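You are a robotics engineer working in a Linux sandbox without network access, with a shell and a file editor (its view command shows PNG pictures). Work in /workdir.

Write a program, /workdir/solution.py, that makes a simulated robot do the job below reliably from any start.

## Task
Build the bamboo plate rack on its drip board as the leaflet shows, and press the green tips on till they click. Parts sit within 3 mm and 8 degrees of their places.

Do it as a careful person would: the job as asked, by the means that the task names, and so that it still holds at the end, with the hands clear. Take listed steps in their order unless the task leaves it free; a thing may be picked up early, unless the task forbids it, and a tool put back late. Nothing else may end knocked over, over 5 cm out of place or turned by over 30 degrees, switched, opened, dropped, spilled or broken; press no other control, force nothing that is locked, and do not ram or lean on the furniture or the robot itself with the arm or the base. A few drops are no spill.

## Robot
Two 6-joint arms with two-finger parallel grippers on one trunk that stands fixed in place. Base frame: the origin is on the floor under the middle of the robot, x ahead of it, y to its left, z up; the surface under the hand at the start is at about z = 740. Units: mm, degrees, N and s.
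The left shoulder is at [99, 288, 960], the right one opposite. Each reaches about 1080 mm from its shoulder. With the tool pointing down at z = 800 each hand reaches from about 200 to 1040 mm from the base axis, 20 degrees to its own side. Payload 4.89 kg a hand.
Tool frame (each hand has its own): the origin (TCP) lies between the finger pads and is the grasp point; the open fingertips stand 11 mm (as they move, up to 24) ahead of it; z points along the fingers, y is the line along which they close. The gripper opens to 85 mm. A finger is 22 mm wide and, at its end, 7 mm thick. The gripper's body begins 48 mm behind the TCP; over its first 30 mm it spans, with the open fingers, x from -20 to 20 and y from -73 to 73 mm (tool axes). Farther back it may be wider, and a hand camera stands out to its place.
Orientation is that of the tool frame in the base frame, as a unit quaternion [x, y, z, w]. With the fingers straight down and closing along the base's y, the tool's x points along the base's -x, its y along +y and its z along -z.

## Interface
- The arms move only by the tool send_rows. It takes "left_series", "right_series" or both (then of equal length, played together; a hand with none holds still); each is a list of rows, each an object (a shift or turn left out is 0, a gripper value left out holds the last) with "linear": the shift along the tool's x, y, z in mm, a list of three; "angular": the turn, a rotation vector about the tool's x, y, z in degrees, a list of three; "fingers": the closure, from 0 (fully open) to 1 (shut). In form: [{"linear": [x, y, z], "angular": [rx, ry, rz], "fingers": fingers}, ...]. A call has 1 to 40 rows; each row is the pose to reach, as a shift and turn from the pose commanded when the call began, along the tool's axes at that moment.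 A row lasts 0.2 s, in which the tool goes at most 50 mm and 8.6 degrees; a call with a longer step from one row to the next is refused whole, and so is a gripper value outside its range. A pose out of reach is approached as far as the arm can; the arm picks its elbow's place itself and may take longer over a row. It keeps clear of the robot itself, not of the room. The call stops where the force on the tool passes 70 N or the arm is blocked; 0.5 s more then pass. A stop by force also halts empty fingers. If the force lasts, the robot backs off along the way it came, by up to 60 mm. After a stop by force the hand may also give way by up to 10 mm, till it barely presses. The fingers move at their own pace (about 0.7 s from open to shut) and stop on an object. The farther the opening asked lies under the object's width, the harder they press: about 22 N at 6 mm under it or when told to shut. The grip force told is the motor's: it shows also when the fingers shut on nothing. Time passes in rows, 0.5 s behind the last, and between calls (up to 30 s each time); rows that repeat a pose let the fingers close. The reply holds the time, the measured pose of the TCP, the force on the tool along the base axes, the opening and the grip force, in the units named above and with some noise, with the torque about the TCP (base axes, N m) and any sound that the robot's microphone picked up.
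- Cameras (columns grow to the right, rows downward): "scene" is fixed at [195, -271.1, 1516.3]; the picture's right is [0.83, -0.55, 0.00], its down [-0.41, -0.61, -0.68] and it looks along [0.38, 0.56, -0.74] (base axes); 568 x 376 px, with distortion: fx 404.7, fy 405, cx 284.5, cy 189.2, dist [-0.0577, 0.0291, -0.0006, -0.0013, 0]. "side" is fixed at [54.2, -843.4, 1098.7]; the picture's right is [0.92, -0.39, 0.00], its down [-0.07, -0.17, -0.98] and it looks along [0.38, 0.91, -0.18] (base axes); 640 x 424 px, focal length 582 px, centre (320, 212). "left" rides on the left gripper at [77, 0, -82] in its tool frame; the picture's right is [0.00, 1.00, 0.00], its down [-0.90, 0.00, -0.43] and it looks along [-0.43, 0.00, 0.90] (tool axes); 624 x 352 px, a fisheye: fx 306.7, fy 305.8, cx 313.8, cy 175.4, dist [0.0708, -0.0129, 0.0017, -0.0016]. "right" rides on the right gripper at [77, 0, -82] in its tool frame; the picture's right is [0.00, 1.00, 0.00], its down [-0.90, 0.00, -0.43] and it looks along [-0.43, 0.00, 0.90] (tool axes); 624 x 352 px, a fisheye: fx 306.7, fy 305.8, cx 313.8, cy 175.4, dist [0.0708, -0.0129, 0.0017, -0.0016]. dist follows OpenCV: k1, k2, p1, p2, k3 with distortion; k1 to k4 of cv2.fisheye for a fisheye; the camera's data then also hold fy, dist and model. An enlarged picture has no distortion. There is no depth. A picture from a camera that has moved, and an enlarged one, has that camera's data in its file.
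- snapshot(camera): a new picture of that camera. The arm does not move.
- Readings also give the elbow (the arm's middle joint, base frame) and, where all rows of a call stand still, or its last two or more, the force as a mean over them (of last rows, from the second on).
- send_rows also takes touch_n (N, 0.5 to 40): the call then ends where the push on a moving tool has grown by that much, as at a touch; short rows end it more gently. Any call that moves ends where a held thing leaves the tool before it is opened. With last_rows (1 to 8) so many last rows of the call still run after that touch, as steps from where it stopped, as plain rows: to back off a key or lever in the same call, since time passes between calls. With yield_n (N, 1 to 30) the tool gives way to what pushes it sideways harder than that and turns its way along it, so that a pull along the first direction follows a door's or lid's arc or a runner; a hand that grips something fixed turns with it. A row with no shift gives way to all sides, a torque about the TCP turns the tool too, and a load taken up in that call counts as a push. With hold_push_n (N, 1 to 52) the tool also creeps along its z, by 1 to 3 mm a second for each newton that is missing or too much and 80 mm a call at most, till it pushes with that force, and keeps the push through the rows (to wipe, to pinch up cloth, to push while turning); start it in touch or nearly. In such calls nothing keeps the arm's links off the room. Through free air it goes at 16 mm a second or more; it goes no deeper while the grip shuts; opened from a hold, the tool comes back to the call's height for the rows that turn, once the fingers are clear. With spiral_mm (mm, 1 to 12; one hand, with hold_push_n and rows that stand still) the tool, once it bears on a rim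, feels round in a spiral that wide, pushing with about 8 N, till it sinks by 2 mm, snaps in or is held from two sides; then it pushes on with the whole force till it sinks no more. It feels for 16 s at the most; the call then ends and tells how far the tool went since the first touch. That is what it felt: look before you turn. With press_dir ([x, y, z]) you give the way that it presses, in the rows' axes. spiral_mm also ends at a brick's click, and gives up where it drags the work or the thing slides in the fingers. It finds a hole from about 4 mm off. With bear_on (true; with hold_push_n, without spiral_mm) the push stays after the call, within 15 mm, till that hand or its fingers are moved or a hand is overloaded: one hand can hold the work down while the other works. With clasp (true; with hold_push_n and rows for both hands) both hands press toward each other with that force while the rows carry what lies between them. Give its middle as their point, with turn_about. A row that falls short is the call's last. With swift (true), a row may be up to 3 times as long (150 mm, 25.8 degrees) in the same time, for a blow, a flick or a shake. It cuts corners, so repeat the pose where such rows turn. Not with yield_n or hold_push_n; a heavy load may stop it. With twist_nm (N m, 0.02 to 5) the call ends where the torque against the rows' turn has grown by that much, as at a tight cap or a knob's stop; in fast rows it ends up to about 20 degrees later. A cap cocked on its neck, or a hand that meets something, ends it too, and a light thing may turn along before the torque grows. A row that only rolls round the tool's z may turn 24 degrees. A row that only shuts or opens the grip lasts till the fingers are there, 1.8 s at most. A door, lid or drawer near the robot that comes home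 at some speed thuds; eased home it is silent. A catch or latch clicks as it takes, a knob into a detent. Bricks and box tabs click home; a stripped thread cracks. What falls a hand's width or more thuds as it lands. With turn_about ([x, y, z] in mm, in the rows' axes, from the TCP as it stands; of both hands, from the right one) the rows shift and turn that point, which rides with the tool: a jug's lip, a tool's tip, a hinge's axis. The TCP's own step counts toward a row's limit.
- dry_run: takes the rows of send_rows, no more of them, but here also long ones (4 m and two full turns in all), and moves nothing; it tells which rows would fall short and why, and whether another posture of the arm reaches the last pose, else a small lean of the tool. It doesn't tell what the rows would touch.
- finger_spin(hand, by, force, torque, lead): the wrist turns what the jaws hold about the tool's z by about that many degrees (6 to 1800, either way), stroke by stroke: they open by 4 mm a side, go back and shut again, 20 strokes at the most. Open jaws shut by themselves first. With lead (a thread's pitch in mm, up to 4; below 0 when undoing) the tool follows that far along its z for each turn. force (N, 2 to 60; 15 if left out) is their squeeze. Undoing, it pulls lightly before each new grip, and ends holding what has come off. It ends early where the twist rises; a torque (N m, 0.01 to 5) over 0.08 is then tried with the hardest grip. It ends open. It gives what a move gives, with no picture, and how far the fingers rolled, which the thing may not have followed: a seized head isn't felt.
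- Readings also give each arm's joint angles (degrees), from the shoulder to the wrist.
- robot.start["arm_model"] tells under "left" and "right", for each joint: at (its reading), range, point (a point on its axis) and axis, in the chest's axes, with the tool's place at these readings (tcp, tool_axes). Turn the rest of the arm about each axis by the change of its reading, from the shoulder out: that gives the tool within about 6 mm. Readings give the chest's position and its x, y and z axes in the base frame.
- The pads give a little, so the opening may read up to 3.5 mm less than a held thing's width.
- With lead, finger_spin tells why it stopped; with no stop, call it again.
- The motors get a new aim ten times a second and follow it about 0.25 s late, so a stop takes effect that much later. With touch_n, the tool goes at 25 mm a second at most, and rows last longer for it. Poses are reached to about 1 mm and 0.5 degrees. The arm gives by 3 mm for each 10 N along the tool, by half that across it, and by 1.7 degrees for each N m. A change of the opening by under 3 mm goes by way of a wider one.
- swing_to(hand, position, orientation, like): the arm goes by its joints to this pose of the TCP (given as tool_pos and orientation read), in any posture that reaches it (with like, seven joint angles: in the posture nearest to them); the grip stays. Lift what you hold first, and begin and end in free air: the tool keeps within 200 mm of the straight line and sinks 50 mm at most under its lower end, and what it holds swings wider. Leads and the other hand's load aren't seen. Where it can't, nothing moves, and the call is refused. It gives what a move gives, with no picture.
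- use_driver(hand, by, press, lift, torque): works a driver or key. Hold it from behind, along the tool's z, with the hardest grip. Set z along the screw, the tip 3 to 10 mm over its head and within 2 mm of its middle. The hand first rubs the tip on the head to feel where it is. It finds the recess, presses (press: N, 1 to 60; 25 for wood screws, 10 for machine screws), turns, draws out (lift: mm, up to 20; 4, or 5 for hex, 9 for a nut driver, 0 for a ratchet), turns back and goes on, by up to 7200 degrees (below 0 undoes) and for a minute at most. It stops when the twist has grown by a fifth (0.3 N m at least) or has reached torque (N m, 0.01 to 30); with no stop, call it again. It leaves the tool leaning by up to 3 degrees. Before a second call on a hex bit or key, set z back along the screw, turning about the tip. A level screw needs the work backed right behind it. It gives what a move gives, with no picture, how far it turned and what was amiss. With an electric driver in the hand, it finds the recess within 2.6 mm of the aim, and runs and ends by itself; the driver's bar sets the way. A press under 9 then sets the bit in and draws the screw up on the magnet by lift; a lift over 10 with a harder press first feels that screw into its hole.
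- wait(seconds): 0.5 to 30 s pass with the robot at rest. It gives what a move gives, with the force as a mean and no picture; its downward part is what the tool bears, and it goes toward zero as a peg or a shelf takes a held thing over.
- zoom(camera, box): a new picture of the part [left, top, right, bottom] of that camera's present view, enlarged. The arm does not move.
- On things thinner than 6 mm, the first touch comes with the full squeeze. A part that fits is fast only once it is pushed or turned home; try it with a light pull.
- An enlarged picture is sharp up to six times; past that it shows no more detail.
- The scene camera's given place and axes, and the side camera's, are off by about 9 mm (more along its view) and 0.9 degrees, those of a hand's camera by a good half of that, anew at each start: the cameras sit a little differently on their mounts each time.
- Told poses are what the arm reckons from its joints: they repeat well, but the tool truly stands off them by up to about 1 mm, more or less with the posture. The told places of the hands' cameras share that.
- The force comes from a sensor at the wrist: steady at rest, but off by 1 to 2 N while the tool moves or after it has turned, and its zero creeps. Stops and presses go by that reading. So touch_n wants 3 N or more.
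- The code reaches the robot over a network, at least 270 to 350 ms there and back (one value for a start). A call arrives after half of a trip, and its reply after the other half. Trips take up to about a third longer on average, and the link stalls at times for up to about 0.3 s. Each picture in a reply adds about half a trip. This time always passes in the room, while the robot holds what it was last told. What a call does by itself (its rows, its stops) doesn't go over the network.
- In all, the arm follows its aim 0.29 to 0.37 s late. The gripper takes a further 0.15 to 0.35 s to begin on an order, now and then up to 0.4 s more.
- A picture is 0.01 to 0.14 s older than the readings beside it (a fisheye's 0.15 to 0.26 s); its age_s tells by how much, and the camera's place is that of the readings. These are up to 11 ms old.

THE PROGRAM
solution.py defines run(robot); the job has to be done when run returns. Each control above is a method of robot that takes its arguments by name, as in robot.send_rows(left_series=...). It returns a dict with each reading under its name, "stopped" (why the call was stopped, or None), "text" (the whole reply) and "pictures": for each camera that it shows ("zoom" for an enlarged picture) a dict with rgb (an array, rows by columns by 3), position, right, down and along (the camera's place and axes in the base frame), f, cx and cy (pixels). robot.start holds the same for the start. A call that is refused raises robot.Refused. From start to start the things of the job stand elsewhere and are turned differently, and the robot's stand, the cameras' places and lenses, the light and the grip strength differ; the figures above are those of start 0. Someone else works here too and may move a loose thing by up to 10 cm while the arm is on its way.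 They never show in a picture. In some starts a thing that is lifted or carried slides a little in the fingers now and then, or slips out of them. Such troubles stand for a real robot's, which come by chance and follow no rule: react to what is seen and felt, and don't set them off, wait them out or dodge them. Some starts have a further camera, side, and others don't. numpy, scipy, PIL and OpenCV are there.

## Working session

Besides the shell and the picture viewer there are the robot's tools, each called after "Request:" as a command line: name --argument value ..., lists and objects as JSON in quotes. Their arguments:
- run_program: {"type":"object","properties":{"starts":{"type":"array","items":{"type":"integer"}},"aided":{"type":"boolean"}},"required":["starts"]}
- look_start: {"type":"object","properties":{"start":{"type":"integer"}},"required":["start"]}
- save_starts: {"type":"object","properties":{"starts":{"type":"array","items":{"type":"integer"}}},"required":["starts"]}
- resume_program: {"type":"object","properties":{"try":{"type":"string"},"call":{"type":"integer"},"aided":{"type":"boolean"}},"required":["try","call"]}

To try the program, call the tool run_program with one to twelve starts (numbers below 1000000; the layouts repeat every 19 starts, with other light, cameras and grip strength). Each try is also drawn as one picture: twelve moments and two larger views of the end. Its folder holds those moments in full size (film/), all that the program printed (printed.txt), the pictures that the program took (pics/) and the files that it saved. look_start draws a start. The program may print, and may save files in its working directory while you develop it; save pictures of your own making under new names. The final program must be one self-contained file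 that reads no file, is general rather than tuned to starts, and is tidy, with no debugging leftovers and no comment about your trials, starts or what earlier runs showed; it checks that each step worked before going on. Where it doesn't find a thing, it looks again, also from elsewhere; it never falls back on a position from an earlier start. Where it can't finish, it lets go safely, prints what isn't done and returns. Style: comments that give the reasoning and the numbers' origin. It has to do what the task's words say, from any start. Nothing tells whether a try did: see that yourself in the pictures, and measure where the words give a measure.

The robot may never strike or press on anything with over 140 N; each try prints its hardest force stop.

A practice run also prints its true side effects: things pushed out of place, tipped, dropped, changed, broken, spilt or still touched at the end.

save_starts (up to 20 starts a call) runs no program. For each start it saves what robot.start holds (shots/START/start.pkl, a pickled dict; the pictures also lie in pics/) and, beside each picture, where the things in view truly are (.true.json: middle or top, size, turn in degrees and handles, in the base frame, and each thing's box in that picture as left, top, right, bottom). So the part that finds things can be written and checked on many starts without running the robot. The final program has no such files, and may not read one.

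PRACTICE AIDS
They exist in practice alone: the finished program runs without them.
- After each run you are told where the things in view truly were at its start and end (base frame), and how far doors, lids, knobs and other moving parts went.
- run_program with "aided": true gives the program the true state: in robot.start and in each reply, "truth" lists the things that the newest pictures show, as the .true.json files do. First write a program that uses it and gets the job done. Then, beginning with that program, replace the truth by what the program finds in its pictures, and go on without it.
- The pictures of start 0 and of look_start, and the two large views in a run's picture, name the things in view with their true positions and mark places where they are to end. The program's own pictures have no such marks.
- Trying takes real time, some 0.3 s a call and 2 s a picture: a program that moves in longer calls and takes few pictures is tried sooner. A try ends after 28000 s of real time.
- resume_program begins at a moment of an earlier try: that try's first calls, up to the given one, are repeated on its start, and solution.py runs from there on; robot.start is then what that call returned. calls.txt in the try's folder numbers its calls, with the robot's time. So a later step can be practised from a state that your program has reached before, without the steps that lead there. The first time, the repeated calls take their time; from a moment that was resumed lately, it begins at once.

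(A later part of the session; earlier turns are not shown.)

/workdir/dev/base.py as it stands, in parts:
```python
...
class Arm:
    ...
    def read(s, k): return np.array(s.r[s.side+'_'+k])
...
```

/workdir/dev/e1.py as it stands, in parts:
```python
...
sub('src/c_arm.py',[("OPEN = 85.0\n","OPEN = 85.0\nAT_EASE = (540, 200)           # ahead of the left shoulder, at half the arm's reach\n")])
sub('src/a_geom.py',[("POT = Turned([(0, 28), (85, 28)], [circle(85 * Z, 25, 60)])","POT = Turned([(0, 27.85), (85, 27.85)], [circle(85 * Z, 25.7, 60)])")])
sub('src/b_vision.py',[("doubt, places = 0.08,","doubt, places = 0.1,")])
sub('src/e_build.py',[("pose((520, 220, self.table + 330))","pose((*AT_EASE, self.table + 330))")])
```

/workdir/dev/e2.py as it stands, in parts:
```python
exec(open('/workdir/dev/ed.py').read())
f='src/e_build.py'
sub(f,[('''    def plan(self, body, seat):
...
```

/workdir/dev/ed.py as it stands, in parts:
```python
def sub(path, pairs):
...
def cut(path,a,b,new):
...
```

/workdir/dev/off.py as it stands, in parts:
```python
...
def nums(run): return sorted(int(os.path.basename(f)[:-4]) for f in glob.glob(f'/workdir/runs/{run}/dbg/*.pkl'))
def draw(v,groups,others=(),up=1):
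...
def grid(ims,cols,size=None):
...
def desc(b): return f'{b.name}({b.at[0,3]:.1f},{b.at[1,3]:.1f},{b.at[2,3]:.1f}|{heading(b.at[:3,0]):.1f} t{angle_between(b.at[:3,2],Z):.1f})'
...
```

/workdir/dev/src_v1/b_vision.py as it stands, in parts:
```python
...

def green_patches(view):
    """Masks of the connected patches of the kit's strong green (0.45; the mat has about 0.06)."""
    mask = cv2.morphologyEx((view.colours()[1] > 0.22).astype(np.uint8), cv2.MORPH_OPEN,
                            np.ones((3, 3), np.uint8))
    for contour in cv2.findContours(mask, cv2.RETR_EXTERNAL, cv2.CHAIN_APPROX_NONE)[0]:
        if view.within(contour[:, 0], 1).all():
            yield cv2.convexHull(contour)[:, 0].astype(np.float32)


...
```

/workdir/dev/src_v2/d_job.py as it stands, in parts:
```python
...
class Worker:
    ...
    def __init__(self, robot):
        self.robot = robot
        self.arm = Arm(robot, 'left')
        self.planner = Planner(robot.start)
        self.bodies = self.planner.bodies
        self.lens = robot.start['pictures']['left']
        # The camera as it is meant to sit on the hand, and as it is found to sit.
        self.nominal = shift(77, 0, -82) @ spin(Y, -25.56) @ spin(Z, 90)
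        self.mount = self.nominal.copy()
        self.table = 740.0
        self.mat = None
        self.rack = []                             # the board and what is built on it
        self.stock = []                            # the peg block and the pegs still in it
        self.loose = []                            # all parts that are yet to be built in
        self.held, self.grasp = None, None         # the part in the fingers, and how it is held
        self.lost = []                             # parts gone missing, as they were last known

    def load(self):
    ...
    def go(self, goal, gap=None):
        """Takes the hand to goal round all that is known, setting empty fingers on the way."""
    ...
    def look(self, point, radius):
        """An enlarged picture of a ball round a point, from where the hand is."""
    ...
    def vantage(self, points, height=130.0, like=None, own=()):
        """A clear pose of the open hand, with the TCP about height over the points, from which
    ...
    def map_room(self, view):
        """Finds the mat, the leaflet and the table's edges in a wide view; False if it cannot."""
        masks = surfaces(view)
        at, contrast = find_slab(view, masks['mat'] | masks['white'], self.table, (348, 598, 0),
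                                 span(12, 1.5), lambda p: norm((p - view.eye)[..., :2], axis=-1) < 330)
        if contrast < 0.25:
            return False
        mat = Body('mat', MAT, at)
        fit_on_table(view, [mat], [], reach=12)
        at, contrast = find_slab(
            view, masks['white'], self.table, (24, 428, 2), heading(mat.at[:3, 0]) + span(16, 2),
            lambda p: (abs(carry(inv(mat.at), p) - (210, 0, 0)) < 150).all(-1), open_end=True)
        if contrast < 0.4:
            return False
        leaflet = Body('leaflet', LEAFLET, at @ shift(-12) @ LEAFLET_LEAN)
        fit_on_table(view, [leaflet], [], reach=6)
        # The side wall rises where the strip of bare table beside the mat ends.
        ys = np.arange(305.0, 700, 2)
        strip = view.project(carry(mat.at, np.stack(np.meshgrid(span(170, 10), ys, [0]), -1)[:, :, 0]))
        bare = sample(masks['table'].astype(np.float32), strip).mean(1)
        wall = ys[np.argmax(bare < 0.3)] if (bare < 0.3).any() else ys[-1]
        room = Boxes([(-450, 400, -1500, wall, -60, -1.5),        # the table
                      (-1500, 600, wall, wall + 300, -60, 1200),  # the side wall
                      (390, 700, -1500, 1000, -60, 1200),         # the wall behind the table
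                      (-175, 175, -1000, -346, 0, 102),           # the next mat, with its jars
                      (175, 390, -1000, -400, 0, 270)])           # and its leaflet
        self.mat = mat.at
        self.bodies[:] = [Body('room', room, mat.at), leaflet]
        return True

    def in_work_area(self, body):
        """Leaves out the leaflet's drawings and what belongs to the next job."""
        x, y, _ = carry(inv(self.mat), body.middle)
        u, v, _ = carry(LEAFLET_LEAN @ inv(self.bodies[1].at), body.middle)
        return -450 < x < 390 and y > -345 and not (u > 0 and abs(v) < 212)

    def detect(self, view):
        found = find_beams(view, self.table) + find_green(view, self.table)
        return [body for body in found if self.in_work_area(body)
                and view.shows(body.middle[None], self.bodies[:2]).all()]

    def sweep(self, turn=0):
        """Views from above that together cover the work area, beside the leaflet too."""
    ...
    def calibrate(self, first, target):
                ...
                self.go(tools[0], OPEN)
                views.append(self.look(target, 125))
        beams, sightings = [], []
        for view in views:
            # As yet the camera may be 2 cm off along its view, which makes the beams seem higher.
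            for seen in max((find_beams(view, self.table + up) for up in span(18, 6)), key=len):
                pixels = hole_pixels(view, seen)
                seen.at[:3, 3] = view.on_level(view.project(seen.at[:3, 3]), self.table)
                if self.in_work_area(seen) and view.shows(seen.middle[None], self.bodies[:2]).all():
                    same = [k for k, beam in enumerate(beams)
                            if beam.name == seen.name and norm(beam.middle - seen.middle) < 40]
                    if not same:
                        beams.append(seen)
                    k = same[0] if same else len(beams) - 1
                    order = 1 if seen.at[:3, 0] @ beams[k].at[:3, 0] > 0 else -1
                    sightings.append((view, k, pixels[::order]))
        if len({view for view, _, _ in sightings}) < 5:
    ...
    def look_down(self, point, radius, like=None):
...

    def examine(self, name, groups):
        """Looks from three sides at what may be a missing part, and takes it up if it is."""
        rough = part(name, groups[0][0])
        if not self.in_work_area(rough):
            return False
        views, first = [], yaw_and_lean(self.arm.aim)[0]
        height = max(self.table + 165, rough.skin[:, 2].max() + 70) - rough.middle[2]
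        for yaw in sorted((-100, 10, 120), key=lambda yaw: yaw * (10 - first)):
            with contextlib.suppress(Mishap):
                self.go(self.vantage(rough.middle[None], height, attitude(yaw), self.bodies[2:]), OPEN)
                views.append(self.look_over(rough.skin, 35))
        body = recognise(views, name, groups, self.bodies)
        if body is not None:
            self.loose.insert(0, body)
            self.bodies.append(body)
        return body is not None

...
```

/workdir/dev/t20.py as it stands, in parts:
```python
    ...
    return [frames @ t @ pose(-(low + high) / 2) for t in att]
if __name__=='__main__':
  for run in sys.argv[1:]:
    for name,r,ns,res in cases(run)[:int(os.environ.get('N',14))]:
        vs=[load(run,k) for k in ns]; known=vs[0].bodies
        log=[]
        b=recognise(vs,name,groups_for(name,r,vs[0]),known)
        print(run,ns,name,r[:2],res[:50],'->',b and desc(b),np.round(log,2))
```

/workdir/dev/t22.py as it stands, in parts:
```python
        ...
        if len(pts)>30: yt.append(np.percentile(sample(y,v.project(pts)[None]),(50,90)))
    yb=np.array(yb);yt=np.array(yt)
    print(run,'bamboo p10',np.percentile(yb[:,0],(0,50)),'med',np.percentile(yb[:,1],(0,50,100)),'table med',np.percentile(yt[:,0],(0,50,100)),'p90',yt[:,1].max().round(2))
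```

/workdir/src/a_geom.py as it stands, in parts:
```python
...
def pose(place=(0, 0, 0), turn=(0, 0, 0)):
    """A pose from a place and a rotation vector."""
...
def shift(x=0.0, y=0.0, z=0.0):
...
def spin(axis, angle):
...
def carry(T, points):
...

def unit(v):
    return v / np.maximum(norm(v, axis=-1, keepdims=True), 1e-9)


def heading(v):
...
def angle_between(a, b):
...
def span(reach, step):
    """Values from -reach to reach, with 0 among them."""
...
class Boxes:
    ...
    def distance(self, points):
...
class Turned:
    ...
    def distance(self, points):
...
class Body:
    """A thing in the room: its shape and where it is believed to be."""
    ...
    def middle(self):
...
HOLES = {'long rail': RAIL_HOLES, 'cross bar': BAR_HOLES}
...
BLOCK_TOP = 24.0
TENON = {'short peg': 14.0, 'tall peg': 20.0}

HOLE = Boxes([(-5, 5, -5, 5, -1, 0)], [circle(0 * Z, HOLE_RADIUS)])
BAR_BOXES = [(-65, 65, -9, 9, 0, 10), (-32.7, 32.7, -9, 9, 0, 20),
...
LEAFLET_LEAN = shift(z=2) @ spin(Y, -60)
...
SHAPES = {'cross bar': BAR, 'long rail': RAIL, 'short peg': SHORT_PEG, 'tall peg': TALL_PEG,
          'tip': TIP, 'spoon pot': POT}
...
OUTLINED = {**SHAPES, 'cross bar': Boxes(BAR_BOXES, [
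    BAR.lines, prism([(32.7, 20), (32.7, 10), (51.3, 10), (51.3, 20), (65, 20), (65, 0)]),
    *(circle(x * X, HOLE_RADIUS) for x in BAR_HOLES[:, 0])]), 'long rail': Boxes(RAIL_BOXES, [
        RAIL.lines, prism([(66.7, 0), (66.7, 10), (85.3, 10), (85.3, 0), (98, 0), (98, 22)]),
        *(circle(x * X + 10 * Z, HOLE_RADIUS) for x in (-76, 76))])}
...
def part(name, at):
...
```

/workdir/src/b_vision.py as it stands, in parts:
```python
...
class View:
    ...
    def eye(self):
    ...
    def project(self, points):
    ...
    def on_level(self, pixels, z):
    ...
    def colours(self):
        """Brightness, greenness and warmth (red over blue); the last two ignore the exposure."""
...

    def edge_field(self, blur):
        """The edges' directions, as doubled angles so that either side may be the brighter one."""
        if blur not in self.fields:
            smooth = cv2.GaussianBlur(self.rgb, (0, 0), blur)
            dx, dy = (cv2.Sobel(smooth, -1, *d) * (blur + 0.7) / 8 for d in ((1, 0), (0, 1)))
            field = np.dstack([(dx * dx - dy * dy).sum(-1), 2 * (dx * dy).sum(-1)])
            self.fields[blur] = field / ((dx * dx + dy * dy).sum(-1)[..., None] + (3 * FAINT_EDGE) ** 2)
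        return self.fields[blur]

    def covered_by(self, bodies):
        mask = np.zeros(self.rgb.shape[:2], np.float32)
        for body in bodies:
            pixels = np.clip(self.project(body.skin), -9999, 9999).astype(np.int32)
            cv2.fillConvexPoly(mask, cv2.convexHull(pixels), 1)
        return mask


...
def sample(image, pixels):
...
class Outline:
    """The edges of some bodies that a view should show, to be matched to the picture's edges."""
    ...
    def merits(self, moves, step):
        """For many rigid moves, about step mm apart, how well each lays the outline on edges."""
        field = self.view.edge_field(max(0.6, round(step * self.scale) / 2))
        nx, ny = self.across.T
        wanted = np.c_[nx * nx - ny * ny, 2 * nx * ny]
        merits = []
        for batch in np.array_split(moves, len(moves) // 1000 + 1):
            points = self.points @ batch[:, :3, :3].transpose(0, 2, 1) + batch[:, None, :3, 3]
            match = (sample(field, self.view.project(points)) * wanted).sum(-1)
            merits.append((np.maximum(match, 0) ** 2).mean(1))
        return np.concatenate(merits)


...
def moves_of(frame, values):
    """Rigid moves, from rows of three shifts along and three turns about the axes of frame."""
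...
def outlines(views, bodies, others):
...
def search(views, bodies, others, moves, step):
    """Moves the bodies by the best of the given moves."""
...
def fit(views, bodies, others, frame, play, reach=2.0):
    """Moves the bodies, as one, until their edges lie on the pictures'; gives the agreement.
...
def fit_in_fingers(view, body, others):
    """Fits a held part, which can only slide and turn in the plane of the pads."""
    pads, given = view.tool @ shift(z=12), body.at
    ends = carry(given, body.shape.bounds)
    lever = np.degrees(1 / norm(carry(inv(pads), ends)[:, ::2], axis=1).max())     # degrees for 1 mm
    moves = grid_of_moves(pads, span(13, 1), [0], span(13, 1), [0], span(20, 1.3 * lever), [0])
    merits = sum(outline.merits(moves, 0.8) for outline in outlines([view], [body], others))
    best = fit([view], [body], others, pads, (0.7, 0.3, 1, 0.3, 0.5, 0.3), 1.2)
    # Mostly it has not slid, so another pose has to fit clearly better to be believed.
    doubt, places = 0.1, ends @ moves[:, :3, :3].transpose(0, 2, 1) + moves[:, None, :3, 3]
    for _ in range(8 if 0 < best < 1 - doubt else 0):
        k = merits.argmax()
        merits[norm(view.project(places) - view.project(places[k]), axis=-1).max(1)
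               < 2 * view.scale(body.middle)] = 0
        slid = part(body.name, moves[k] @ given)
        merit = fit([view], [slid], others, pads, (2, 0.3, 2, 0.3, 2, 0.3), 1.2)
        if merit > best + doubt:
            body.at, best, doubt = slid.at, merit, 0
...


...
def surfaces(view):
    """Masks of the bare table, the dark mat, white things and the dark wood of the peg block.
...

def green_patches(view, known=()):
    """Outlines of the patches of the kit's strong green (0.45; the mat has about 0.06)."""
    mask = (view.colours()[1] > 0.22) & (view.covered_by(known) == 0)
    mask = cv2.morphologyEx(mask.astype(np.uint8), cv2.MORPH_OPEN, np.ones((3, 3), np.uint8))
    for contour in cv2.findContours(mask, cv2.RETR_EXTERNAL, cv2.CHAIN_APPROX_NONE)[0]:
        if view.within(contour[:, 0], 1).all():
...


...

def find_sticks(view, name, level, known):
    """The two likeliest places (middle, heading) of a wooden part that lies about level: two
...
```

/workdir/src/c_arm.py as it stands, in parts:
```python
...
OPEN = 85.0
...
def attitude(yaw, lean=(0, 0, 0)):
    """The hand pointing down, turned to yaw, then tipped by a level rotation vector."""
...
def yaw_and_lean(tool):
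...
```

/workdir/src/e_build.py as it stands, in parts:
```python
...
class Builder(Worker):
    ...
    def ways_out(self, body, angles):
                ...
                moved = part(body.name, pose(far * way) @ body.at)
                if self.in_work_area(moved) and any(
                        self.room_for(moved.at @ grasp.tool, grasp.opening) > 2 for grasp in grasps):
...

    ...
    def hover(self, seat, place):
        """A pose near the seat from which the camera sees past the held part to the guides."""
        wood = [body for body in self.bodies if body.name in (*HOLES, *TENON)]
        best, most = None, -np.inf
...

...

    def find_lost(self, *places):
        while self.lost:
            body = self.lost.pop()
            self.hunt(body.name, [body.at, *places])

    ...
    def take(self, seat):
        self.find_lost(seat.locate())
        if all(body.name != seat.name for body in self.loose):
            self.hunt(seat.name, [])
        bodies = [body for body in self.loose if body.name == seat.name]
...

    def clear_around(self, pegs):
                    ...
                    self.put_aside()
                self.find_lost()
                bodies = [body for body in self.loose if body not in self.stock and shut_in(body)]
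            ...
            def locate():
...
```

```bash
cd /workdir && sed -i 's/^    yb=np.array(yb);yt=np.array(yt)/    if not len(yb) or not len(yt): continue\n    yb=np.array(yb);yt=np.array(yt)/' dev/t22.py && python3 dev/t22.py
```

```text
017_start134 bamboo p10 [0.2  0.28] med [0.29 0.33 0.35] table med [0.16 0.18 0.19] p90 0.31
017_start136 bamboo p10 [0.21 0.25] med [0.28 0.3  0.33] table med [0.16 0.18 0.19] p90 0.23
017_start137 bamboo p10 [0.17 0.25] med [0.27 0.31 0.33] table med [0.15 0.17 0.19] p90 0.31
017_start139 bamboo p10 [0.2  0.22] med [0.27 0.29 0.31] table med [0.15 0.17 0.18] p90 0.28
017_start140 bamboo p10 [0.17 0.24] med [0.3  0.32 0.34] table med [0.17 0.19 0.2 ] p90 0.21
017_start143 bamboo p10 [0.21 0.24] med [0.25 0.28 0.31] table med [0.14 0.16 0.17] p90 0.2
019_start154 bamboo p10 [0.2  0.32] med [0.32 0.39 0.43] table med [0.2  0.22 0.25] p90 0.26
019_start155 bamboo p10 [0.17 0.27] med [0.29 0.31 0.33] table med [0.15 0.16 0.17] p90 0.2
019_start157 bamboo p10 [0.22 0.26] med [0.3  0.34 0.35] table med [0.18 0.22 0.22] p90 0.99
019_start160 bamboo p10 [0.2  0.27] med [0.29 0.33 0.36] table med [0.17 0.22 0.22] p90 0.34
019_start163 bamboo p10 [0.16 0.27] med [0.3  0.33 0.35] table med [0.17 0.19 0.2 ] p90 0.22
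019_start165 bamboo p10 [0.19 0.26] med [0.29 0.33 0.35] table med [0.18 0.21 0.34] p90 0.8
019_start166 bamboo p10 [0.17 0.3 ] med [0.33 0.36 0.37] table med [0.21 0.22 0.25] p90 0.36
019_start167 bamboo p10 [0.22 0.26] med [0.29 0.35 0.38] table med [0.22 0.23 0.23] p90 0.26
019_start169 bamboo p10 [0.23 0.27] med [0.3  0.34 0.37] table med [0.18 0.21 0.22] p90 0.99
019_start170 bamboo p10 [0.24 0.33] med [0.34 0.38 0.4 ] table med [0.21 0.23 0.25] p90 0.29
```

```bash
cd /workdir && cat > dev/e3.py <<'E'
exec(open('/workdir/dev/ed.py').read())
f='src/b_vision.py'
sub(f,[('''    def edge_field(self, blur):''','''    def yellowness(self):
        """A mix of the hues in which bamboo stands 0.14 above the table, the block and the mat."""
        r, g, b = cv2.split(cv2.GaussianBlur(self.rgb, (0, 0), 1) + 4)
        return np.log(g / b) - 0.7 * np.log(r / g)

    def edge_field(self, blur):'''),
('''    def covered_by(self, bodies):
        mask = np.zeros(self.rgb.shape[:2], np.float32)
        for body in bodies:
            pixels = np.clip(self.project(body.skin), -9999, 9999).astype(np.int32)
            cv2.fillConvexPoly(mask, cv2.convexHull(pixels), 1)
        return mask
''','''    def covered_by(self, clouds):
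        """A mask of the hulls of some clouds of points."""
        mask = np.zeros(self.rgb.shape[:2], np.float32)
        for points in clouds:
            pixels = np.clip(self.project(points), -9999, 9999).round().astype(np.int32)
            cv2.fillConvexPoly(mask, cv2.convexHull(pixels), 1)
        return cv2.dilate(mask, np.ones((5, 5)))
'''),
('''def green_patches(view, known=()):''','''def green_patches(view):'''),
('''    mask = (view.colours()[1] > 0.22) & (view.covered_by(known) == 0)
    mask = cv2.morphologyEx(mask.astype(np.uint8), cv2.MORPH_OPEN, np.ones((3, 3), np.uint8))
''','''    mask = cv2.morphologyEx(np.uint8(view.colours()[1] > 0.22), cv2.MORPH_OPEN, np.ones((3, 3)))
'''),
])
cut(f,'def find_sticks(',None,'''class Traces:
    """What a view tells of a missing part, pixel by pixel: 1 where its colour shows and nothing
    known accounts for that, -1 where another colour shows and nothing known can hide it."""

    def __init__(self, view, name, known, table_tint):
        bright, green, _ = view.colours()
        if name in WOODEN:
            like = (view.yellowness() - table_tint - 0.025) / 0.07 * (green < 0) * (bright > 30)
        else:
            like = (green - 0.14) / 0.12
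        like = np.clip(like, 0, 1)
        parts = [body for body in known if body.name in SHAPES]
        alike = [body for body in known if body.name == 'leaflet'
                 or body in parts and (body.name in WOODEN) == (name in WOODEN)]
        skin = view.hand.shape.skin()
        fingers = [carry(view.tool, skin[(skin[:, 2] > -47) & (side * skin[:, 1] > 0)]) for side in (-1, 1)]
        self.view, self.name = view, name
        self.map = np.float32(like * (1 - view.covered_by(body.skin for body in alike))
                              - (1 - like) * (1 - view.covered_by(fingers + [body.skin for body in parts])))
        self.map[[0, -1]] = self.map[:, [0, -1]] = -0.2      # stands for all outside the picture

    def at(self, points):
        pixels = self.view.project(points)
        return np.vstack([sample(self.map, rows) for rows in np.array_split(pixels, len(pixels) // 9999 + 1)])

    def spots(self, level):
        """The middles of the patches that are no mere slivers, the largest first."""
        scale = self.view.f / (self.view.eye[2] - level)
        thin, wide = (cv2.getStructuringElement(cv2.MORPH_ELLIPSE, (int(mm * scale) | 1,) * 2) for mm in (4, 24))
        mask = cv2.morphologyEx(np.uint8(self.map > 0.3), cv2.MORPH_OPEN, thin)
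        count, labels = cv2.connectedComponents(cv2.dilate(mask, wide))
        patches = [np.argwhere((labels == k) & (mask > 0))[:, ::-1] for k in range(1, count)]
        sides = np.sort(np.ptp(SHAPES[self.name].bounds, axis=0))
        return [self.view.on_level(patch.mean(0), level) for patch in sorted(patches, key=len, reverse=True)
                if len(patch) > 0.15 * sides[1] * sides[2] * scale ** 2]


def rough_pose(traces, spot, table):
    """The pose of a part's middle, with x along its length, that covers most of its traces."""
    shape, random = SHAPES[traces[0].name], np.random.default_rng(0)
    size = np.ptp(shape.bounds, axis=0)
    reach = size.max() / 2 + 40
    cloud = random.uniform((-reach, -reach, 0), (reach, reach, 150), (400, 500, 3)) + (*spot[:2], table)
    signs = np.array([each.at(cloud) for each in traces])
    cloud = cloud[(signs.min(0) > -0.1) & (signs.max(0) > 0.5)]
    if len(cloud) < 10:
        return None
    core = random.uniform(*shape.bounds, (200, 3))
    core = core[shape.distance(core) < 0] - np.mean(shape.bounds, axis=0)
    core = core[:, np.argsort(-size, kind='stable')]

    def best_of(frames):
        points = core @ frames[:, :3, :3].transpose(0, 2, 1) + frames[:, None, :3, 3]
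        support = np.mean([each.at(points).mean(1) for each in traces], axis=0)
        return frames[support.argmax()], support.max()

    def laid(middle, line):
        return pose(middle, heading(line) * Z) @ spin(Y, angle_between(line, Z) - 90)

    frame, support = best_of(np.array([
        laid(a + random.uniform(0, 0.5) * size.max() * unit(b - a), b - a)
        for a, b in random.choice(cloud, (3000, 2))]))
    for step in (4, 2, 1):
        turn = np.degrees(2 * step / size.max())
        values = random.normal(size=(1000, 6)) * (step, step, step, 0, turn, turn)
        frame, support = best_of(moves_of(frame, np.vstack([np.zeros(6), values])) @ frame)
    log.append((support, len(cloud)))
    return laid(frame[:3, 3], frame[:3, 0]) if support > 0.15 else None


def recognise(traces, spot, table, known):
    """The part near the spot, in the pose that fits several views best; None if none fits well."""
    rough = rough_pose(traces, spot, table)
    if rough is None:
        return None
    name, views = traces[0].name, [each.view for each in traces]
    shape = OUTLINED[name]
    centre, half = pose(np.mean(shape.bounds, axis=0)), np.ptp(shape.bounds, axis=0) / 2
    # Shifts and turns that move the part's rim by 1 mm.
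    unit_move = np.r_[1, 1, 1, [np.degrees(1 / norm(np.delete(half, k))) for k in range(3)]]
    scatter = np.vstack([np.zeros(6), np.random.default_rng(0).normal(size=(1500, 6))]) * unit_move
    # Its colour does not tell which way round it is, so the edges have to.
    if name in HOLES:
        frames = [rough @ spin(X, roll) for roll in range(0, 360, 45)]
    else:
        frames = [rough @ spin(Y, 90), rough @ spin(Y, -90)]
    if name == 'tip':
        frames += [pose(rough[:3, 3], yaw * Z) @ spin(Y, tilt)
                   for yaw, tilt in [(0, 0), (0, 180), *((yaw, 90) for yaw in range(0, 360, 30))]]
    best, most, agreement = None, -np.inf, 0.0
    for frame in frames:
        body = Body(name, shape, frame @ inv(centre))
        for step in (1.5, 0.8) if name not in TENON else (0.6,):
            search(views, [body], known, moves_of(body.at @ centre, step * scatter), step)
        fit(views, [body], known, body.at @ centre, 2 * unit_move, 1.2)
        # The arm is off by up to 1 mm, differently in each view, so each view judges by itself.
        merits = [fit([view], [Body(name, shape, body.at)], known, body.at, (1, 1, 1, 0, 0, 0), 1.2)
                  for view in views]
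        counts = [len(Outline(view, [body], known).points) + 1 for view in views]
        evidence = np.dot(counts, np.subtract(merits, 0.5))
        log.append((np.average(merits, weights=counts), evidence))
        if evidence > most:
            best, most, agreement = body, evidence, np.average(merits, weights=counts)
    apart = all(body.distance(best.middle[None])[0] > 1 for body in known
                if body.name in (name, 'room', 'block', 'board'))
    lift = shift(z=max(table - best.skin[:, 2].min(), 0))
    return part(name, lift @ best.at) if agreement > 0.45 and apart else None
''')
sub('src/a_geom.py',[("TENON = {'short peg': 14.0, 'tall peg': 20.0}\n","TENON = {'short peg': 14.0, 'tall peg': 20.0}\nWOODEN = (*HOLES, *TENON)\n")])
f='src/d_job.py'
sub(f,[("        self.table = 740.0\n","        self.table, self.table_tint = 740.0, None\n"),
('''                      (-175, 175, -1000, -346, 0, 102),           # the next mat, with its jars
''','''                      (-175, 175, -1000, -440, 0, 102),           # the things on the next mat,
                      (-128, 128, -440, -346, 0, 102),            # its row of jars
'''),
("        self.mat = mat.at\n","        self.mat, self.table_tint = mat.at, np.median(view.yellowness()[masks['table']])\n"),
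('''    def in_work_area(self, body):''','''    def in_work_area(self, point):'''),
('''carry(inv(self.mat), body.middle)
        u, v, _ = carry(LEAFLET_LEAN @ inv(self.bodies[1].at), body.middle)
        return -450 < x < 390 and y > -345 and not (u > 0 and abs(v) < 212)''','''carry(inv(self.mat), point)
        u, v, _ = carry(LEAFLET_LEAN @ inv(self.bodies[1].at), point)
        return -450 < x < 390 and y > -420 and not (u > 10 and abs(v) < 212)'''),
("self.in_work_area(body)","self.in_work_area(body.middle)"),("self.in_work_area(seen)","self.in_work_area(seen.middle)"),
])
cut(f,'    def examine(',None,'''    def traces(self, view, name):
        return Traces(view, name, self.bodies, self.table_tint)

    def examine(self, name, spot):
        """Looks from three sides at what may be a missing part, and takes it up if it is."""
        traces, first = [], yaw_and_lean(self.arm.aim)[0]
        for yaw in sorted((-100, 10, 120), key=lambda yaw: yaw * (10 - first)):
            with contextlib.suppress(Mishap):
                self.go(self.vantage(spot[None], 170, attitude(yaw), self.bodies[2:]), OPEN)
                view = self.look(spot, np.ptp(SHAPES[name].bounds, axis=0).max() / 2 + 45)
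                traces.append(self.traces(view, name))
        body = recognise(traces, spot, self.table, self.bodies) if len(traces) > 1 else None
        if body is not None:
            self.loose.insert(0, body)
            self.bodies.append(body)
        return body is not None

    def hunt(self, name, near=()):
        """Searches for a part that may lie any way up: first near the given points, then all over."""
        spots = []
        for view in itertools.chain((self.look_down(point, 190) for point in near),
                                    self.sweep(), self.sweep(-70)):
            for spot in filter(self.in_work_area, self.traces(view, name).spots(self.table + 15)):
                spots.append(spot)
                # A spot that has been examined twice in vain is left alone.
                if (norm(spots - spot, axis=1) < 25).sum() <= 2 and self.examine(name, spot):
                    return
''')
sub('src/e_build.py',[("self.in_work_area(moved)","self.in_work_area(moved.middle)"),
("    def find_lost(self, *places):","    def find_lost(self):"),("self.hunt(body.name, [body.at, *places])","self.hunt(body.name, [body.middle])"),
("self.find_lost(seat.locate())","self.find_lost()"),("self.hunt(seat.name, [])","self.hunt(seat.name)"),("in (*HOLES, *TENON)]","in WOODEN]")])
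E
python3 dev/e3.py
cat >> dev/off.py <<'E'
@functools.cache
def tint(run):
    for k in nums(run):
        v=load(run,k)
        if v.rgb.shape[0]!=v.rgb.shape[1] and v.f<600: return float(np.median(v.yellowness()[surfaces(v)['table']]))
E
python3 - <<'E'
exec(open('/workdir/dev/ed.py').read())
cut('dev/t20.py',"        b=recognise(","        print","""        spot=np.r_[part(name,pose(r[:3],r[3]*Z)@spin(Y,90*(name in TENON))).middle[:2],755]
        T=[Traces(v,name,known,tint(run)) for v in vs]
        b=recognise(T,spot,vs[0].d['table'],known)
        if log: ims+=[x for t in T for x in (cv2.resize(draw(t.view,[[b]] if b else [],known),(300,300),interpolation=cv2.INTER_AREA),)]+[cv2.resize(cv2.cvtColor(np.uint8(127+127*T[1].map),8),(300,300))]
""")
sub('dev/t20.py',[("if __name__=='__main__':\n","if __name__=='__main__':\n  ims=[]\n")])
open('dev/t20.py','a').write("  cv2.imwrite('/tmp/b.png',grid(ims[:32],8,190))\n")
E
N=40 python3 dev/t20.py 019_start165 019_start154 019_start160 019_start166 017_start143 2>&1 | tr -s ' ' | tr -d '\n' | sed 's/0[0-9][0-9]_start/\n/g' | grep -v 'None \[\]' | cut -c1-400
```

```text
Traceback (most recent call last): File "/workdir/dev/t20.py", line 29, in <module> T=[Traces(v,name,known,tint(run)) for v in vs] ~~~~~~^^^^^^^^^^^^^^^^^^^^^^^^ File "/workdir/src/b_vision.py", line 377, in __init__ like = (view.yellowness() - table_tint - 0.025) / 0.07 * (green < 0) * (bright > 30) ~~~~~~~~~~~~~~~~~~^~~~~~~~~~~~TypeError: unsupported operand type(s) for -: 'float' and 'NoneType'
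```

```bash
cd /workdir && sed -i 's/if v.rgb.shape\[0\]!=v.rgb.shape\[1\] and v.f<600: return/if v.tool[2,3]>1180: return/' dev/off.py; N=40 python3 dev/t20.py 019_start165 019_start154 019_start160 019_start166 017_start143 2>&1 | tr -s ' ' | tr -d '\n' | sed 's/0[0-9][0-9]_start/\n/g' | grep -v 'None \[\]' | cut -c1-400
```

```text
165 [276, 279, 282] tall peg [864.4, 148.4] False -> tall peg(855.2,277.1,746.2|-7.3 t90.3) [[ 0.95 861. ] [ 0.57 31.92] [ 0.62 56.69]]
165 [288, 291, 294] tall peg [859.0, 138.6] False -> tall peg(855.2,277.0,745.7|9.0 t89.9) [[ 0.95 841. ] [ 0.62 51.11] [ 0.63 64.7 ]]
165 [330, 333, 336] tall peg [344.3, -91.0] False -> None [[-0.2 16. ]]
165 [348, 351, 354] tall peg [640.3, 97.7] False -> None [[-0.03 19. ]]
165 [403, 406, 409] tall peg [863.2, 123.0] False -> None [[ 0.91 797. ] [ 0.42 -34.62] [ 0.36 -64.66]]
165 [412, 415, 418] tall peg [892.9, 17.5] False -> None [[ 0.23 89. ] [ 0.42 -27.55] [ 0.37 -38.81]]
165 [455, 458, 461] tall peg [866.4, 65.4] False -> tall peg(854.7,135.9,747.3|-159.5 t90.8) [[ 0.67 476. ] [ 0.46 -16.15] [ 0.44 -20.52]]
165 [476, 479, 482] tall peg [857.9, 343.3] False -> None [[ 0. 10.]]
165 [488, 491, 494] tall peg [832.8, 260.4] False -> None [[ 0.37 576. ] [ 0.4 -44.33] [ 0.45 -18.28]]
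165 [497, 500, 503] tall peg [885.2, 218.0] False -> tall peg(854.3,149.1,746.7|-170.9 t90.6) [[ 0.54 778. ] [ 0.8 95.65] [ 0.61 41.31]]
165 [547, 550, 553] tall peg [849.9, 94.2] False -> tall peg(855.4,272.7,745.0|151.5 t88.6) [[ 0.87 657. ] [ 0.4 -41.82] [ 0.49 -3.49]]
165 [556, 559, 562] tall peg [859.7, 139.6] False -> tall peg(855.3,289.1,745.6|179.4 t90.0) [[ 0.9 847. ] [ 0.58 39.15] [ 0.31 -86.87]]
165 [607, 610, 613] tall peg [864.5, 150.0] False -> tall peg(854.5,149.1,746.4|-177.6 t90.4) [[ 0.94 847. ] [ 0.83 163.7 ] [ 0.66 77.35]]
165 [616, 619, 622] tall peg [859.4, 81.4] False -> tall peg(855.3,277.0,745.6|-1.7 t90.0) [[ 0.8 585. ] [ 0.52 8.58] [ 0.63 46.52]]
165 [628, 631, 634] tall peg [856.4, 398.9] False -> None [[-0.02 13. ]]
165 [671, 674, 677] tall peg [851.1, 120.8] False -> tall peg(855.2,277.3,746.1|-14.1 t90.3) [[ 0.94 772. ] [ 0.56 28.03] [ 0.63 62.14]]
165 [680, 683, 686] tall peg [893.7, 18.3] False -> None [[ 0.24 109. ] [ 0.43 -20.27] [ 0.42 -22.04]]
165 [743, 746, 749] tall peg [843.6, 194.5] False -> tall peg(855.0,276.1,747.8|-33.4 t91.1) [[ 0.93 941. ] [ 0.55 20.88] [ 0.55 22.7 ]]
165 [755, 758, 761] tall peg [833.1, 262.1] False -> None [[ 0.35 542. ] [ 0.41 -38.79] [ 0.36 -50.94]]
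165 [764, 767, 770] tall peg [885.4, 219.7] False -> tall peg(855.1,289.1,746.8|7.8 t90.4) [[ 0.53 796. ] [ 0.66 66.79] [ 0.55 17.66]]
154 [113, 116, 119] long rail [794.0, 146.1] long rail(805.2,149.4,749.1|93.2 t90.0) -> long rail(805.2,149.4,749.1|93.2 t90.0) [[ 1. 3107. ] [ 0.41 -77.26] [ 0.27 -204.67] [ 0.59 85.77] [ 0.24 -205.27] [ 0.43 -55.59] [ 0.45 -39.2 ] [ 0.79 244.87] [ 0.38 -112.86]]
154 [161, 164, 167] long rail [431.7, 49.5] long rail(440.0,41.7,751.3|39.7 t98.2) -> long rail(439.7,41.2,754.2|39.9 t98.4) [[ 0.98 2895. ] [ 0.37 -102.02] [ 0.27 -212.69] [ 0.46 -27.3 ] [ 0.32 -145.55] [ 0.46 -30.64] [ 0.3 -160.1 ] [ 0.71 154.04] [ 0.37 -112.81]]
160 [61, 64, 67] cross bar [702.0, 365.9] cross bar(699.9,366.0,750.9|179.5 t0.2) -> cross bar(699.9,366.0,750.9|179.5 t0.2) [[ 0.78 2160. ] [ 0.98 383.94] [ 0.37 -106.97] [ 0.32 -123.27] [ 0.3 -140.11] [ 0.73 158.2 ] [ 0.34 -110.48] [ 0.48 -12.96] [ 0.34 -128.48]]
166 [316, 319, 322] tip [805.1, 92.4] tip(805.2,92.3,740.2|4.4 t0.2) -> tip(805.2,92.3,740.2|-0.2 t0.2) [[ 1. 779. ] [ 0.31 -48.06] [ 0.22 -67.83] [ 0.9 84.19] [ 0.35 -37.43] [ 0.33 -44.5 ] [ 0.29 -56.13] [ 0.28 -45.69] [ 0.27 -49.71] [ 0.36 -29.47] [ 0.3 -42.12] [ 0.21 -57.87] [ 0.24 -51.27] [ 0.32 -48.55] [ 0.27 -59.68] [ 0.26 -63.21] [ 0.26 -63.21]]
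143 [292, 295, 298] tall peg [381.9, 125.7] tall peg(471.3,215.4,745.1|135.1 t90.1) -> tall peg(471.3,215.4,745.7|130.9 t90.1) [[ 1. 816. ] [ 0.8 149.89] [ 0.55 26.17]]
```

```bash
cd /workdir && cat > dev/t23.py <<'E'
exec(open('/workdir/dev/off.py').read())
run='019_start165'; log=[]
vs=[load(run,k) for k in (276,279,282)]
known=vs[0].bodies; T=[Traces(v,'tall peg',known,tint(run)) for v in vs]
r=rough_pose(T,np.array([860,213,755]),739.5); ims=[]
for s in (1,-1):
    b=part('tall peg',r@spin(Y,90*s)@shift(z=-64)); print(desc(b))
    for v in vs:
        c=part('tall peg',b.at); print('  ',Outline(v,[c],known).agreement(),fit([v],[c],known,c.at@shift(z=64),(1,1,1,.9,.9,0),1.2),desc(c))
        if b.at[1,3]<200: ims.append(draw(v,[[c]],known))
ims+=[cv2.cvtColor(np.uint8(127+127*t.map),8) for t in T]
cv2.imwrite('/tmp/b.png',grid(ims,3,460))
E
python3 dev/t23.py
```

```text
tall peg(855.5,288.3,744.2|-90.3 t89.0)
   0.18681318681318682 0.6098901098901099 tall peg(854.9,288.9,744.5|-90.3 t89.0)
   0.47333333333333333 0.5838926174496645 tall peg(855.6,289.1,744.1|-90.3 t89.0)
   0.4682080924855491 0.630057803468208 tall peg(855.1,288.6,744.2|-90.6 t89.7)
tall peg(854.8,160.3,746.4|89.7 t91.0)
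   0.17204301075268819 0.43010752688172044 tall peg(854.5,160.5,746.6|89.7 t91.0)
   0.43790849673202614 0.45098039215686275 tall peg(854.5,160.8,746.6|89.7 t90.8)
   0.4666666666666667 0.5466666666666666 tall peg(855.1,159.5,747.4|89.7 t91.3)
```

View /tmp/b.png

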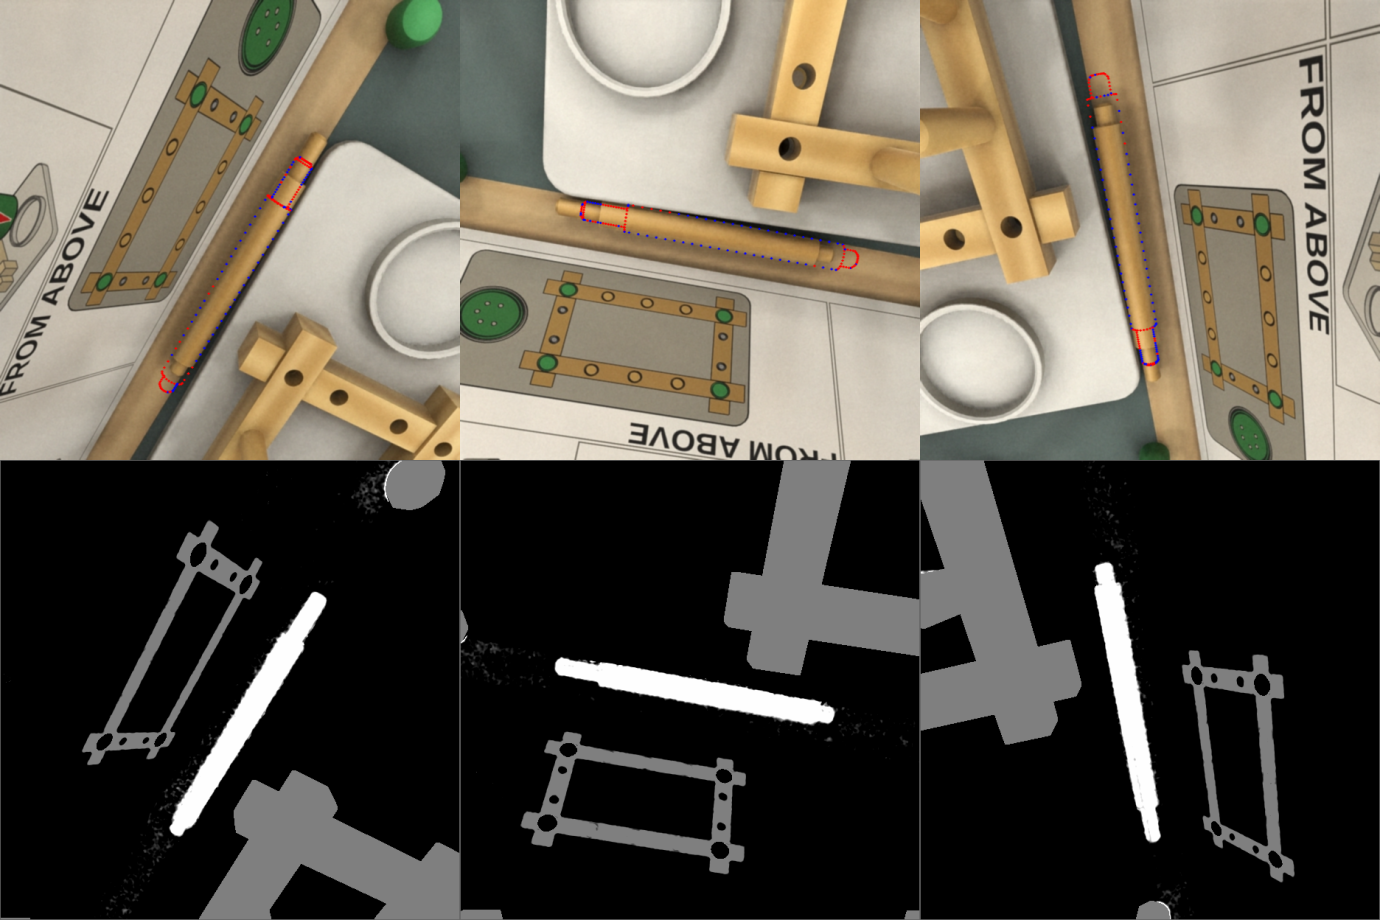

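```bash
cd /workdir && cat > dev/e4.py <<'E'
exec(open('/workdir/dev/ed.py').read())
f='src/b_vision.py'
cut(f,'def rough_pose(',None,'''def support(traces, points, poses):
    """For each pose of a part's points, how well they lie on its traces: from -1 to 1."""
    return np.mean([each.at(carry_all(poses, points)).mean(1) for each in traces], axis=0)


def rough_frames(traces, spot, table):
    """Poses of a part's middle that lie along its traces, one for each way round it may be."""
    name, random = traces[0].name, np.random.default_rng(0)
    size = np.sort(np.ptp(SHAPES[name].bounds, axis=0))[::-1]
    reach = size[0] / 2 + 50
    # Of points strewn all round the spot, those are kept that some view has a trace of and none denies.
    cloud = random.uniform((-reach, -reach, 0), (reach, reach, 160), (500, 500, 3)) + (*spot[:2], table)
    signs = np.array([each.at(cloud) for each in traces])
    cloud = cloud[(signs.min(0) > -0.3) & (signs.sum(0) > 0.9)]
    if len(cloud) < 10:
        return []
    frames = np.array([pose(a + random.uniform(0, size[0] / 2) * unit(b - a), heading(b - a) * Z)
                       @ spin(Y, angle_between(b - a, Z) - 90) for a, b in random.choice(cloud, (4000, 2))])
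    rough = frames[support(traces, random.uniform(-1, 1, (150, 3)) * size * (0.5, 0.35, 0.35), frames).argmax()]
    if name in HOLES:
        return [rough @ spin(X, roll) for roll in range(0, 360, 45)]
    # A tip or the pot is too stubby for its axis to be sure.
    turns = [] if name in TENON else [(0, 0), (0, 180), *((yaw, 90) for yaw in range(0, 360, 30))]
    return ([rough @ spin(Y, 90), rough @ spin(Y, -90)]
            + [pose(rough[:3, 3], yaw * Z) @ spin(Y, tilt) for yaw, tilt in turns])


def recognise(traces, spot, table, known):
    """The part near the spot, in the pose that fits several views best; None if none fits well."""
    name, views = traces[0].name, [each.view for each in traces]
    shape = OUTLINED[name]
    centre, half = pose(np.mean(shape.bounds, axis=0)), np.ptp(shape.bounds, axis=0) / 2
    # Shifts and turns that move the part's rim by 1 mm; lengthwise it may be off much farther.
    unit_move = np.r_[1, 1, 1, [np.degrees(1 / norm(np.delete(half, k))) for k in range(3)]]
    scatter = np.vstack([np.outer(span(8, 0.4), np.eye(6)[half.argmax()]),
                         np.random.default_rng(0).normal(size=(1000, 6)) * unit_move])
    skin = shape.skin(half.min() / 1.5)
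    best, most = None, 0.0
    for frame in rough_frames(traces, spot, table):
        body = Body(name, shape, frame @ inv(centre))
        for step in (2, 1.2, 0.7):
            moves = moves_of(body.at @ centre, step * scatter)
            merits = support(traces, skin, moves @ body.at) + sum(
                outline.merits(moves, step) for outline in outlines(views, [body], known)) / len(views)
            body.at = moves[merits.argmax()] @ body.at
        fit(views, [body], known, body.at @ centre, unit_move, 1.0)
        # The arm is off by up to 1 mm, differently in each view, so each view judges by itself.
        agreement = np.average(
            [fit([view], [Body(name, shape, body.at)], known, body.at @ centre, unit_move / 2, 1.2) for view in views],
            weights=[len(Outline(view, [body], known).points) + 1 for view in views])
        colour = support(traces, skin, body.at[None])[0]
        apart = all(other.distance(body.middle[None])[0] > 1 for other in known if other.name != 'ring')
        log.append((colour, agreement))
        if apart and colour > 0.15 and agreement > 0.45 and colour + agreement > most:
            best, most = body, colour + agreement
    return best and part(name, shift(z=np.clip(table - best.skin[:, 2].min(), 0, 1)) @ best.at)
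''')
sub(f,[("            points = self.points @ batch[:, :3, :3].transpose(0, 2, 1) + batch[:, None, :3, 3]\n            match = (sample(field, self.view.project(points)) * wanted).sum(-1)","            match = (sample(field, self.view.project(carry_all(batch, self.points))) * wanted).sum(-1)"),
("ends @ moves[:, :3, :3].transpose(0, 2, 1) + moves[:, None, :3, 3]","carry_all(moves, ends)")])
sub('src/a_geom.py',[("def unit(v):","def carry_all(poses, points):\n    return points @ poses[:, :3, :3].transpose(0, 2, 1) + poses[:, None, :3, 3]\n\n\ndef unit(v):")])
sub('dev/t20.py',[("np.round(log,2)","[(round(float(a),2),round(float(b),2)) for a,b in sorted(log,key=sum)[::-1][:3]]"),("res[:50],","")])
E
python3 dev/e4.py; time N=40 python3 dev/t20.py 019_start165 019_start154 019_start160 019_start166 017_start143 2>&1 | grep -v 'None \[\]' | cut -c10-400
```

```text
165 [276, 279, 282] tall peg [864.4, 148.4] -> tall peg(854.4,148.9,741.7|-26.8 t87.5) [(0.67, 0.68), (0.61, 0.53)]
165 [288, 291, 294] tall peg [859.0, 138.6] -> tall peg(854.4,149.0,741.8|162.1 t87.6) [(0.64, 0.68), (0.61, 0.59)]
165 [330, 333, 336] tall peg [344.3, -91.0] -> None [(-0.21, 0.35), (-0.21, 0.19)]
165 [348, 351, 354] tall peg [640.3, 97.7] -> None [(-0.03, 0.92), (-0.1, 0.4)]
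165 [403, 406, 409] tall peg [863.2, 123.0] -> tall peg(855.3,277.1,746.1|-2.9 t90.3) [(0.6, 0.67), (0.64, 0.6)]
165 [412, 415, 418] tall peg [892.9, 17.5] -> None [(0.09, 0.41), (0.08, 0.42)]
165 [455, 458, 461] tall peg [866.4, 65.4] -> tall peg(854.2,150.9,743.9|-173.4 t91.4) [(0.44, 0.51), (0.38, 0.51)]
165 [488, 491, 494] tall peg [832.8, 260.4] -> None [(0.27, 0.37), (0.2, 0.4)]
165 [497, 500, 503] tall peg [885.2, 218.0] -> tall peg(853.7,149.0,744.6|-2.3 t89.4) [(0.21, 0.82), (0.25, 0.45)]
165 [547, 550, 553] tall peg [849.9, 94.2] -> tall peg(854.8,149.3,745.3|176.0 t89.6) [(0.55, 0.75), (0.49, 0.53)]
165 [556, 559, 562] tall peg [859.7, 139.6] -> tall peg(854.6,149.2,746.7|-175.0 t90.6) [(0.64, 0.8), (0.59, 0.56)]
165 [607, 610, 613] tall peg [864.5, 150.0] -> tall peg(853.6,148.9,743.4|176.7 t88.2) [(0.55, 0.7), (0.54, 0.67)]
165 [616, 619, 622] tall peg [859.4, 81.4] -> tall peg(854.7,151.0,741.0|174.3 t88.5) [(0.5, 0.55), (0.46, 0.44)]
165 [671, 674, 677] tall peg [851.1, 120.8] -> tall peg(853.9,149.5,743.0|173.2 t88.6) [(0.64, 0.66), (0.57, 0.65)]
165 [680, 683, 686] tall peg [893.7, 18.3] -> None [(0.09, 0.42), (0.08, 0.41)]
165 [743, 746, 749] tall peg [843.6, 194.5] -> tall peg(853.8,148.9,744.5|-179.4 t88.7) [(0.65, 0.77), (0.58, 0.56)]
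165 [755, 758, 761] tall peg [833.1, 262.1] -> None [(0.16, 0.38), (0.1, 0.37)]
165 [764, 767, 770] tall peg [885.4, 219.7] -> None [(0.28, 0.44), (0.19, 0.42)]
154 [113, 116, 119] long rail [794.0, 146.1] -> long rail(805.2,149.4,749.3|-86.8 t90.0) [(0.88, 0.79), (0.83, 0.49), (0.87, 0.44)]
154 [161, 164, 167] long rail [431.7, 49.5] -> long rail(439.9,41.1,749.6|40.1 t98.1) [(0.9, 0.71), (0.83, 0.59), (0.93, 0.45)]
160 [61, 64, 67] cross bar [702.0, 365.9] -> cross bar(701.5,366.5,748.7|179.5 t5.9) [(0.51, 0.52), (0.5, 0.45), (0.44, 0.49)]
166 [316, 319, 322] tip [805.1, 92.4] -> tip(805.2,92.3,740.2|3.6 t0.2) [(0.89, 0.9), (0.89, 0.89), (0.75, 0.43)]
143 [292, 295, 298] tall peg [381.9, 125.7] -> tall peg(471.3,215.4,745.7|134.4 t90.2) [(0.94, 0.79), (0.89, 0.55)]
real	2m14.378s
user	2m13.393s
sys	0m3.012s
```

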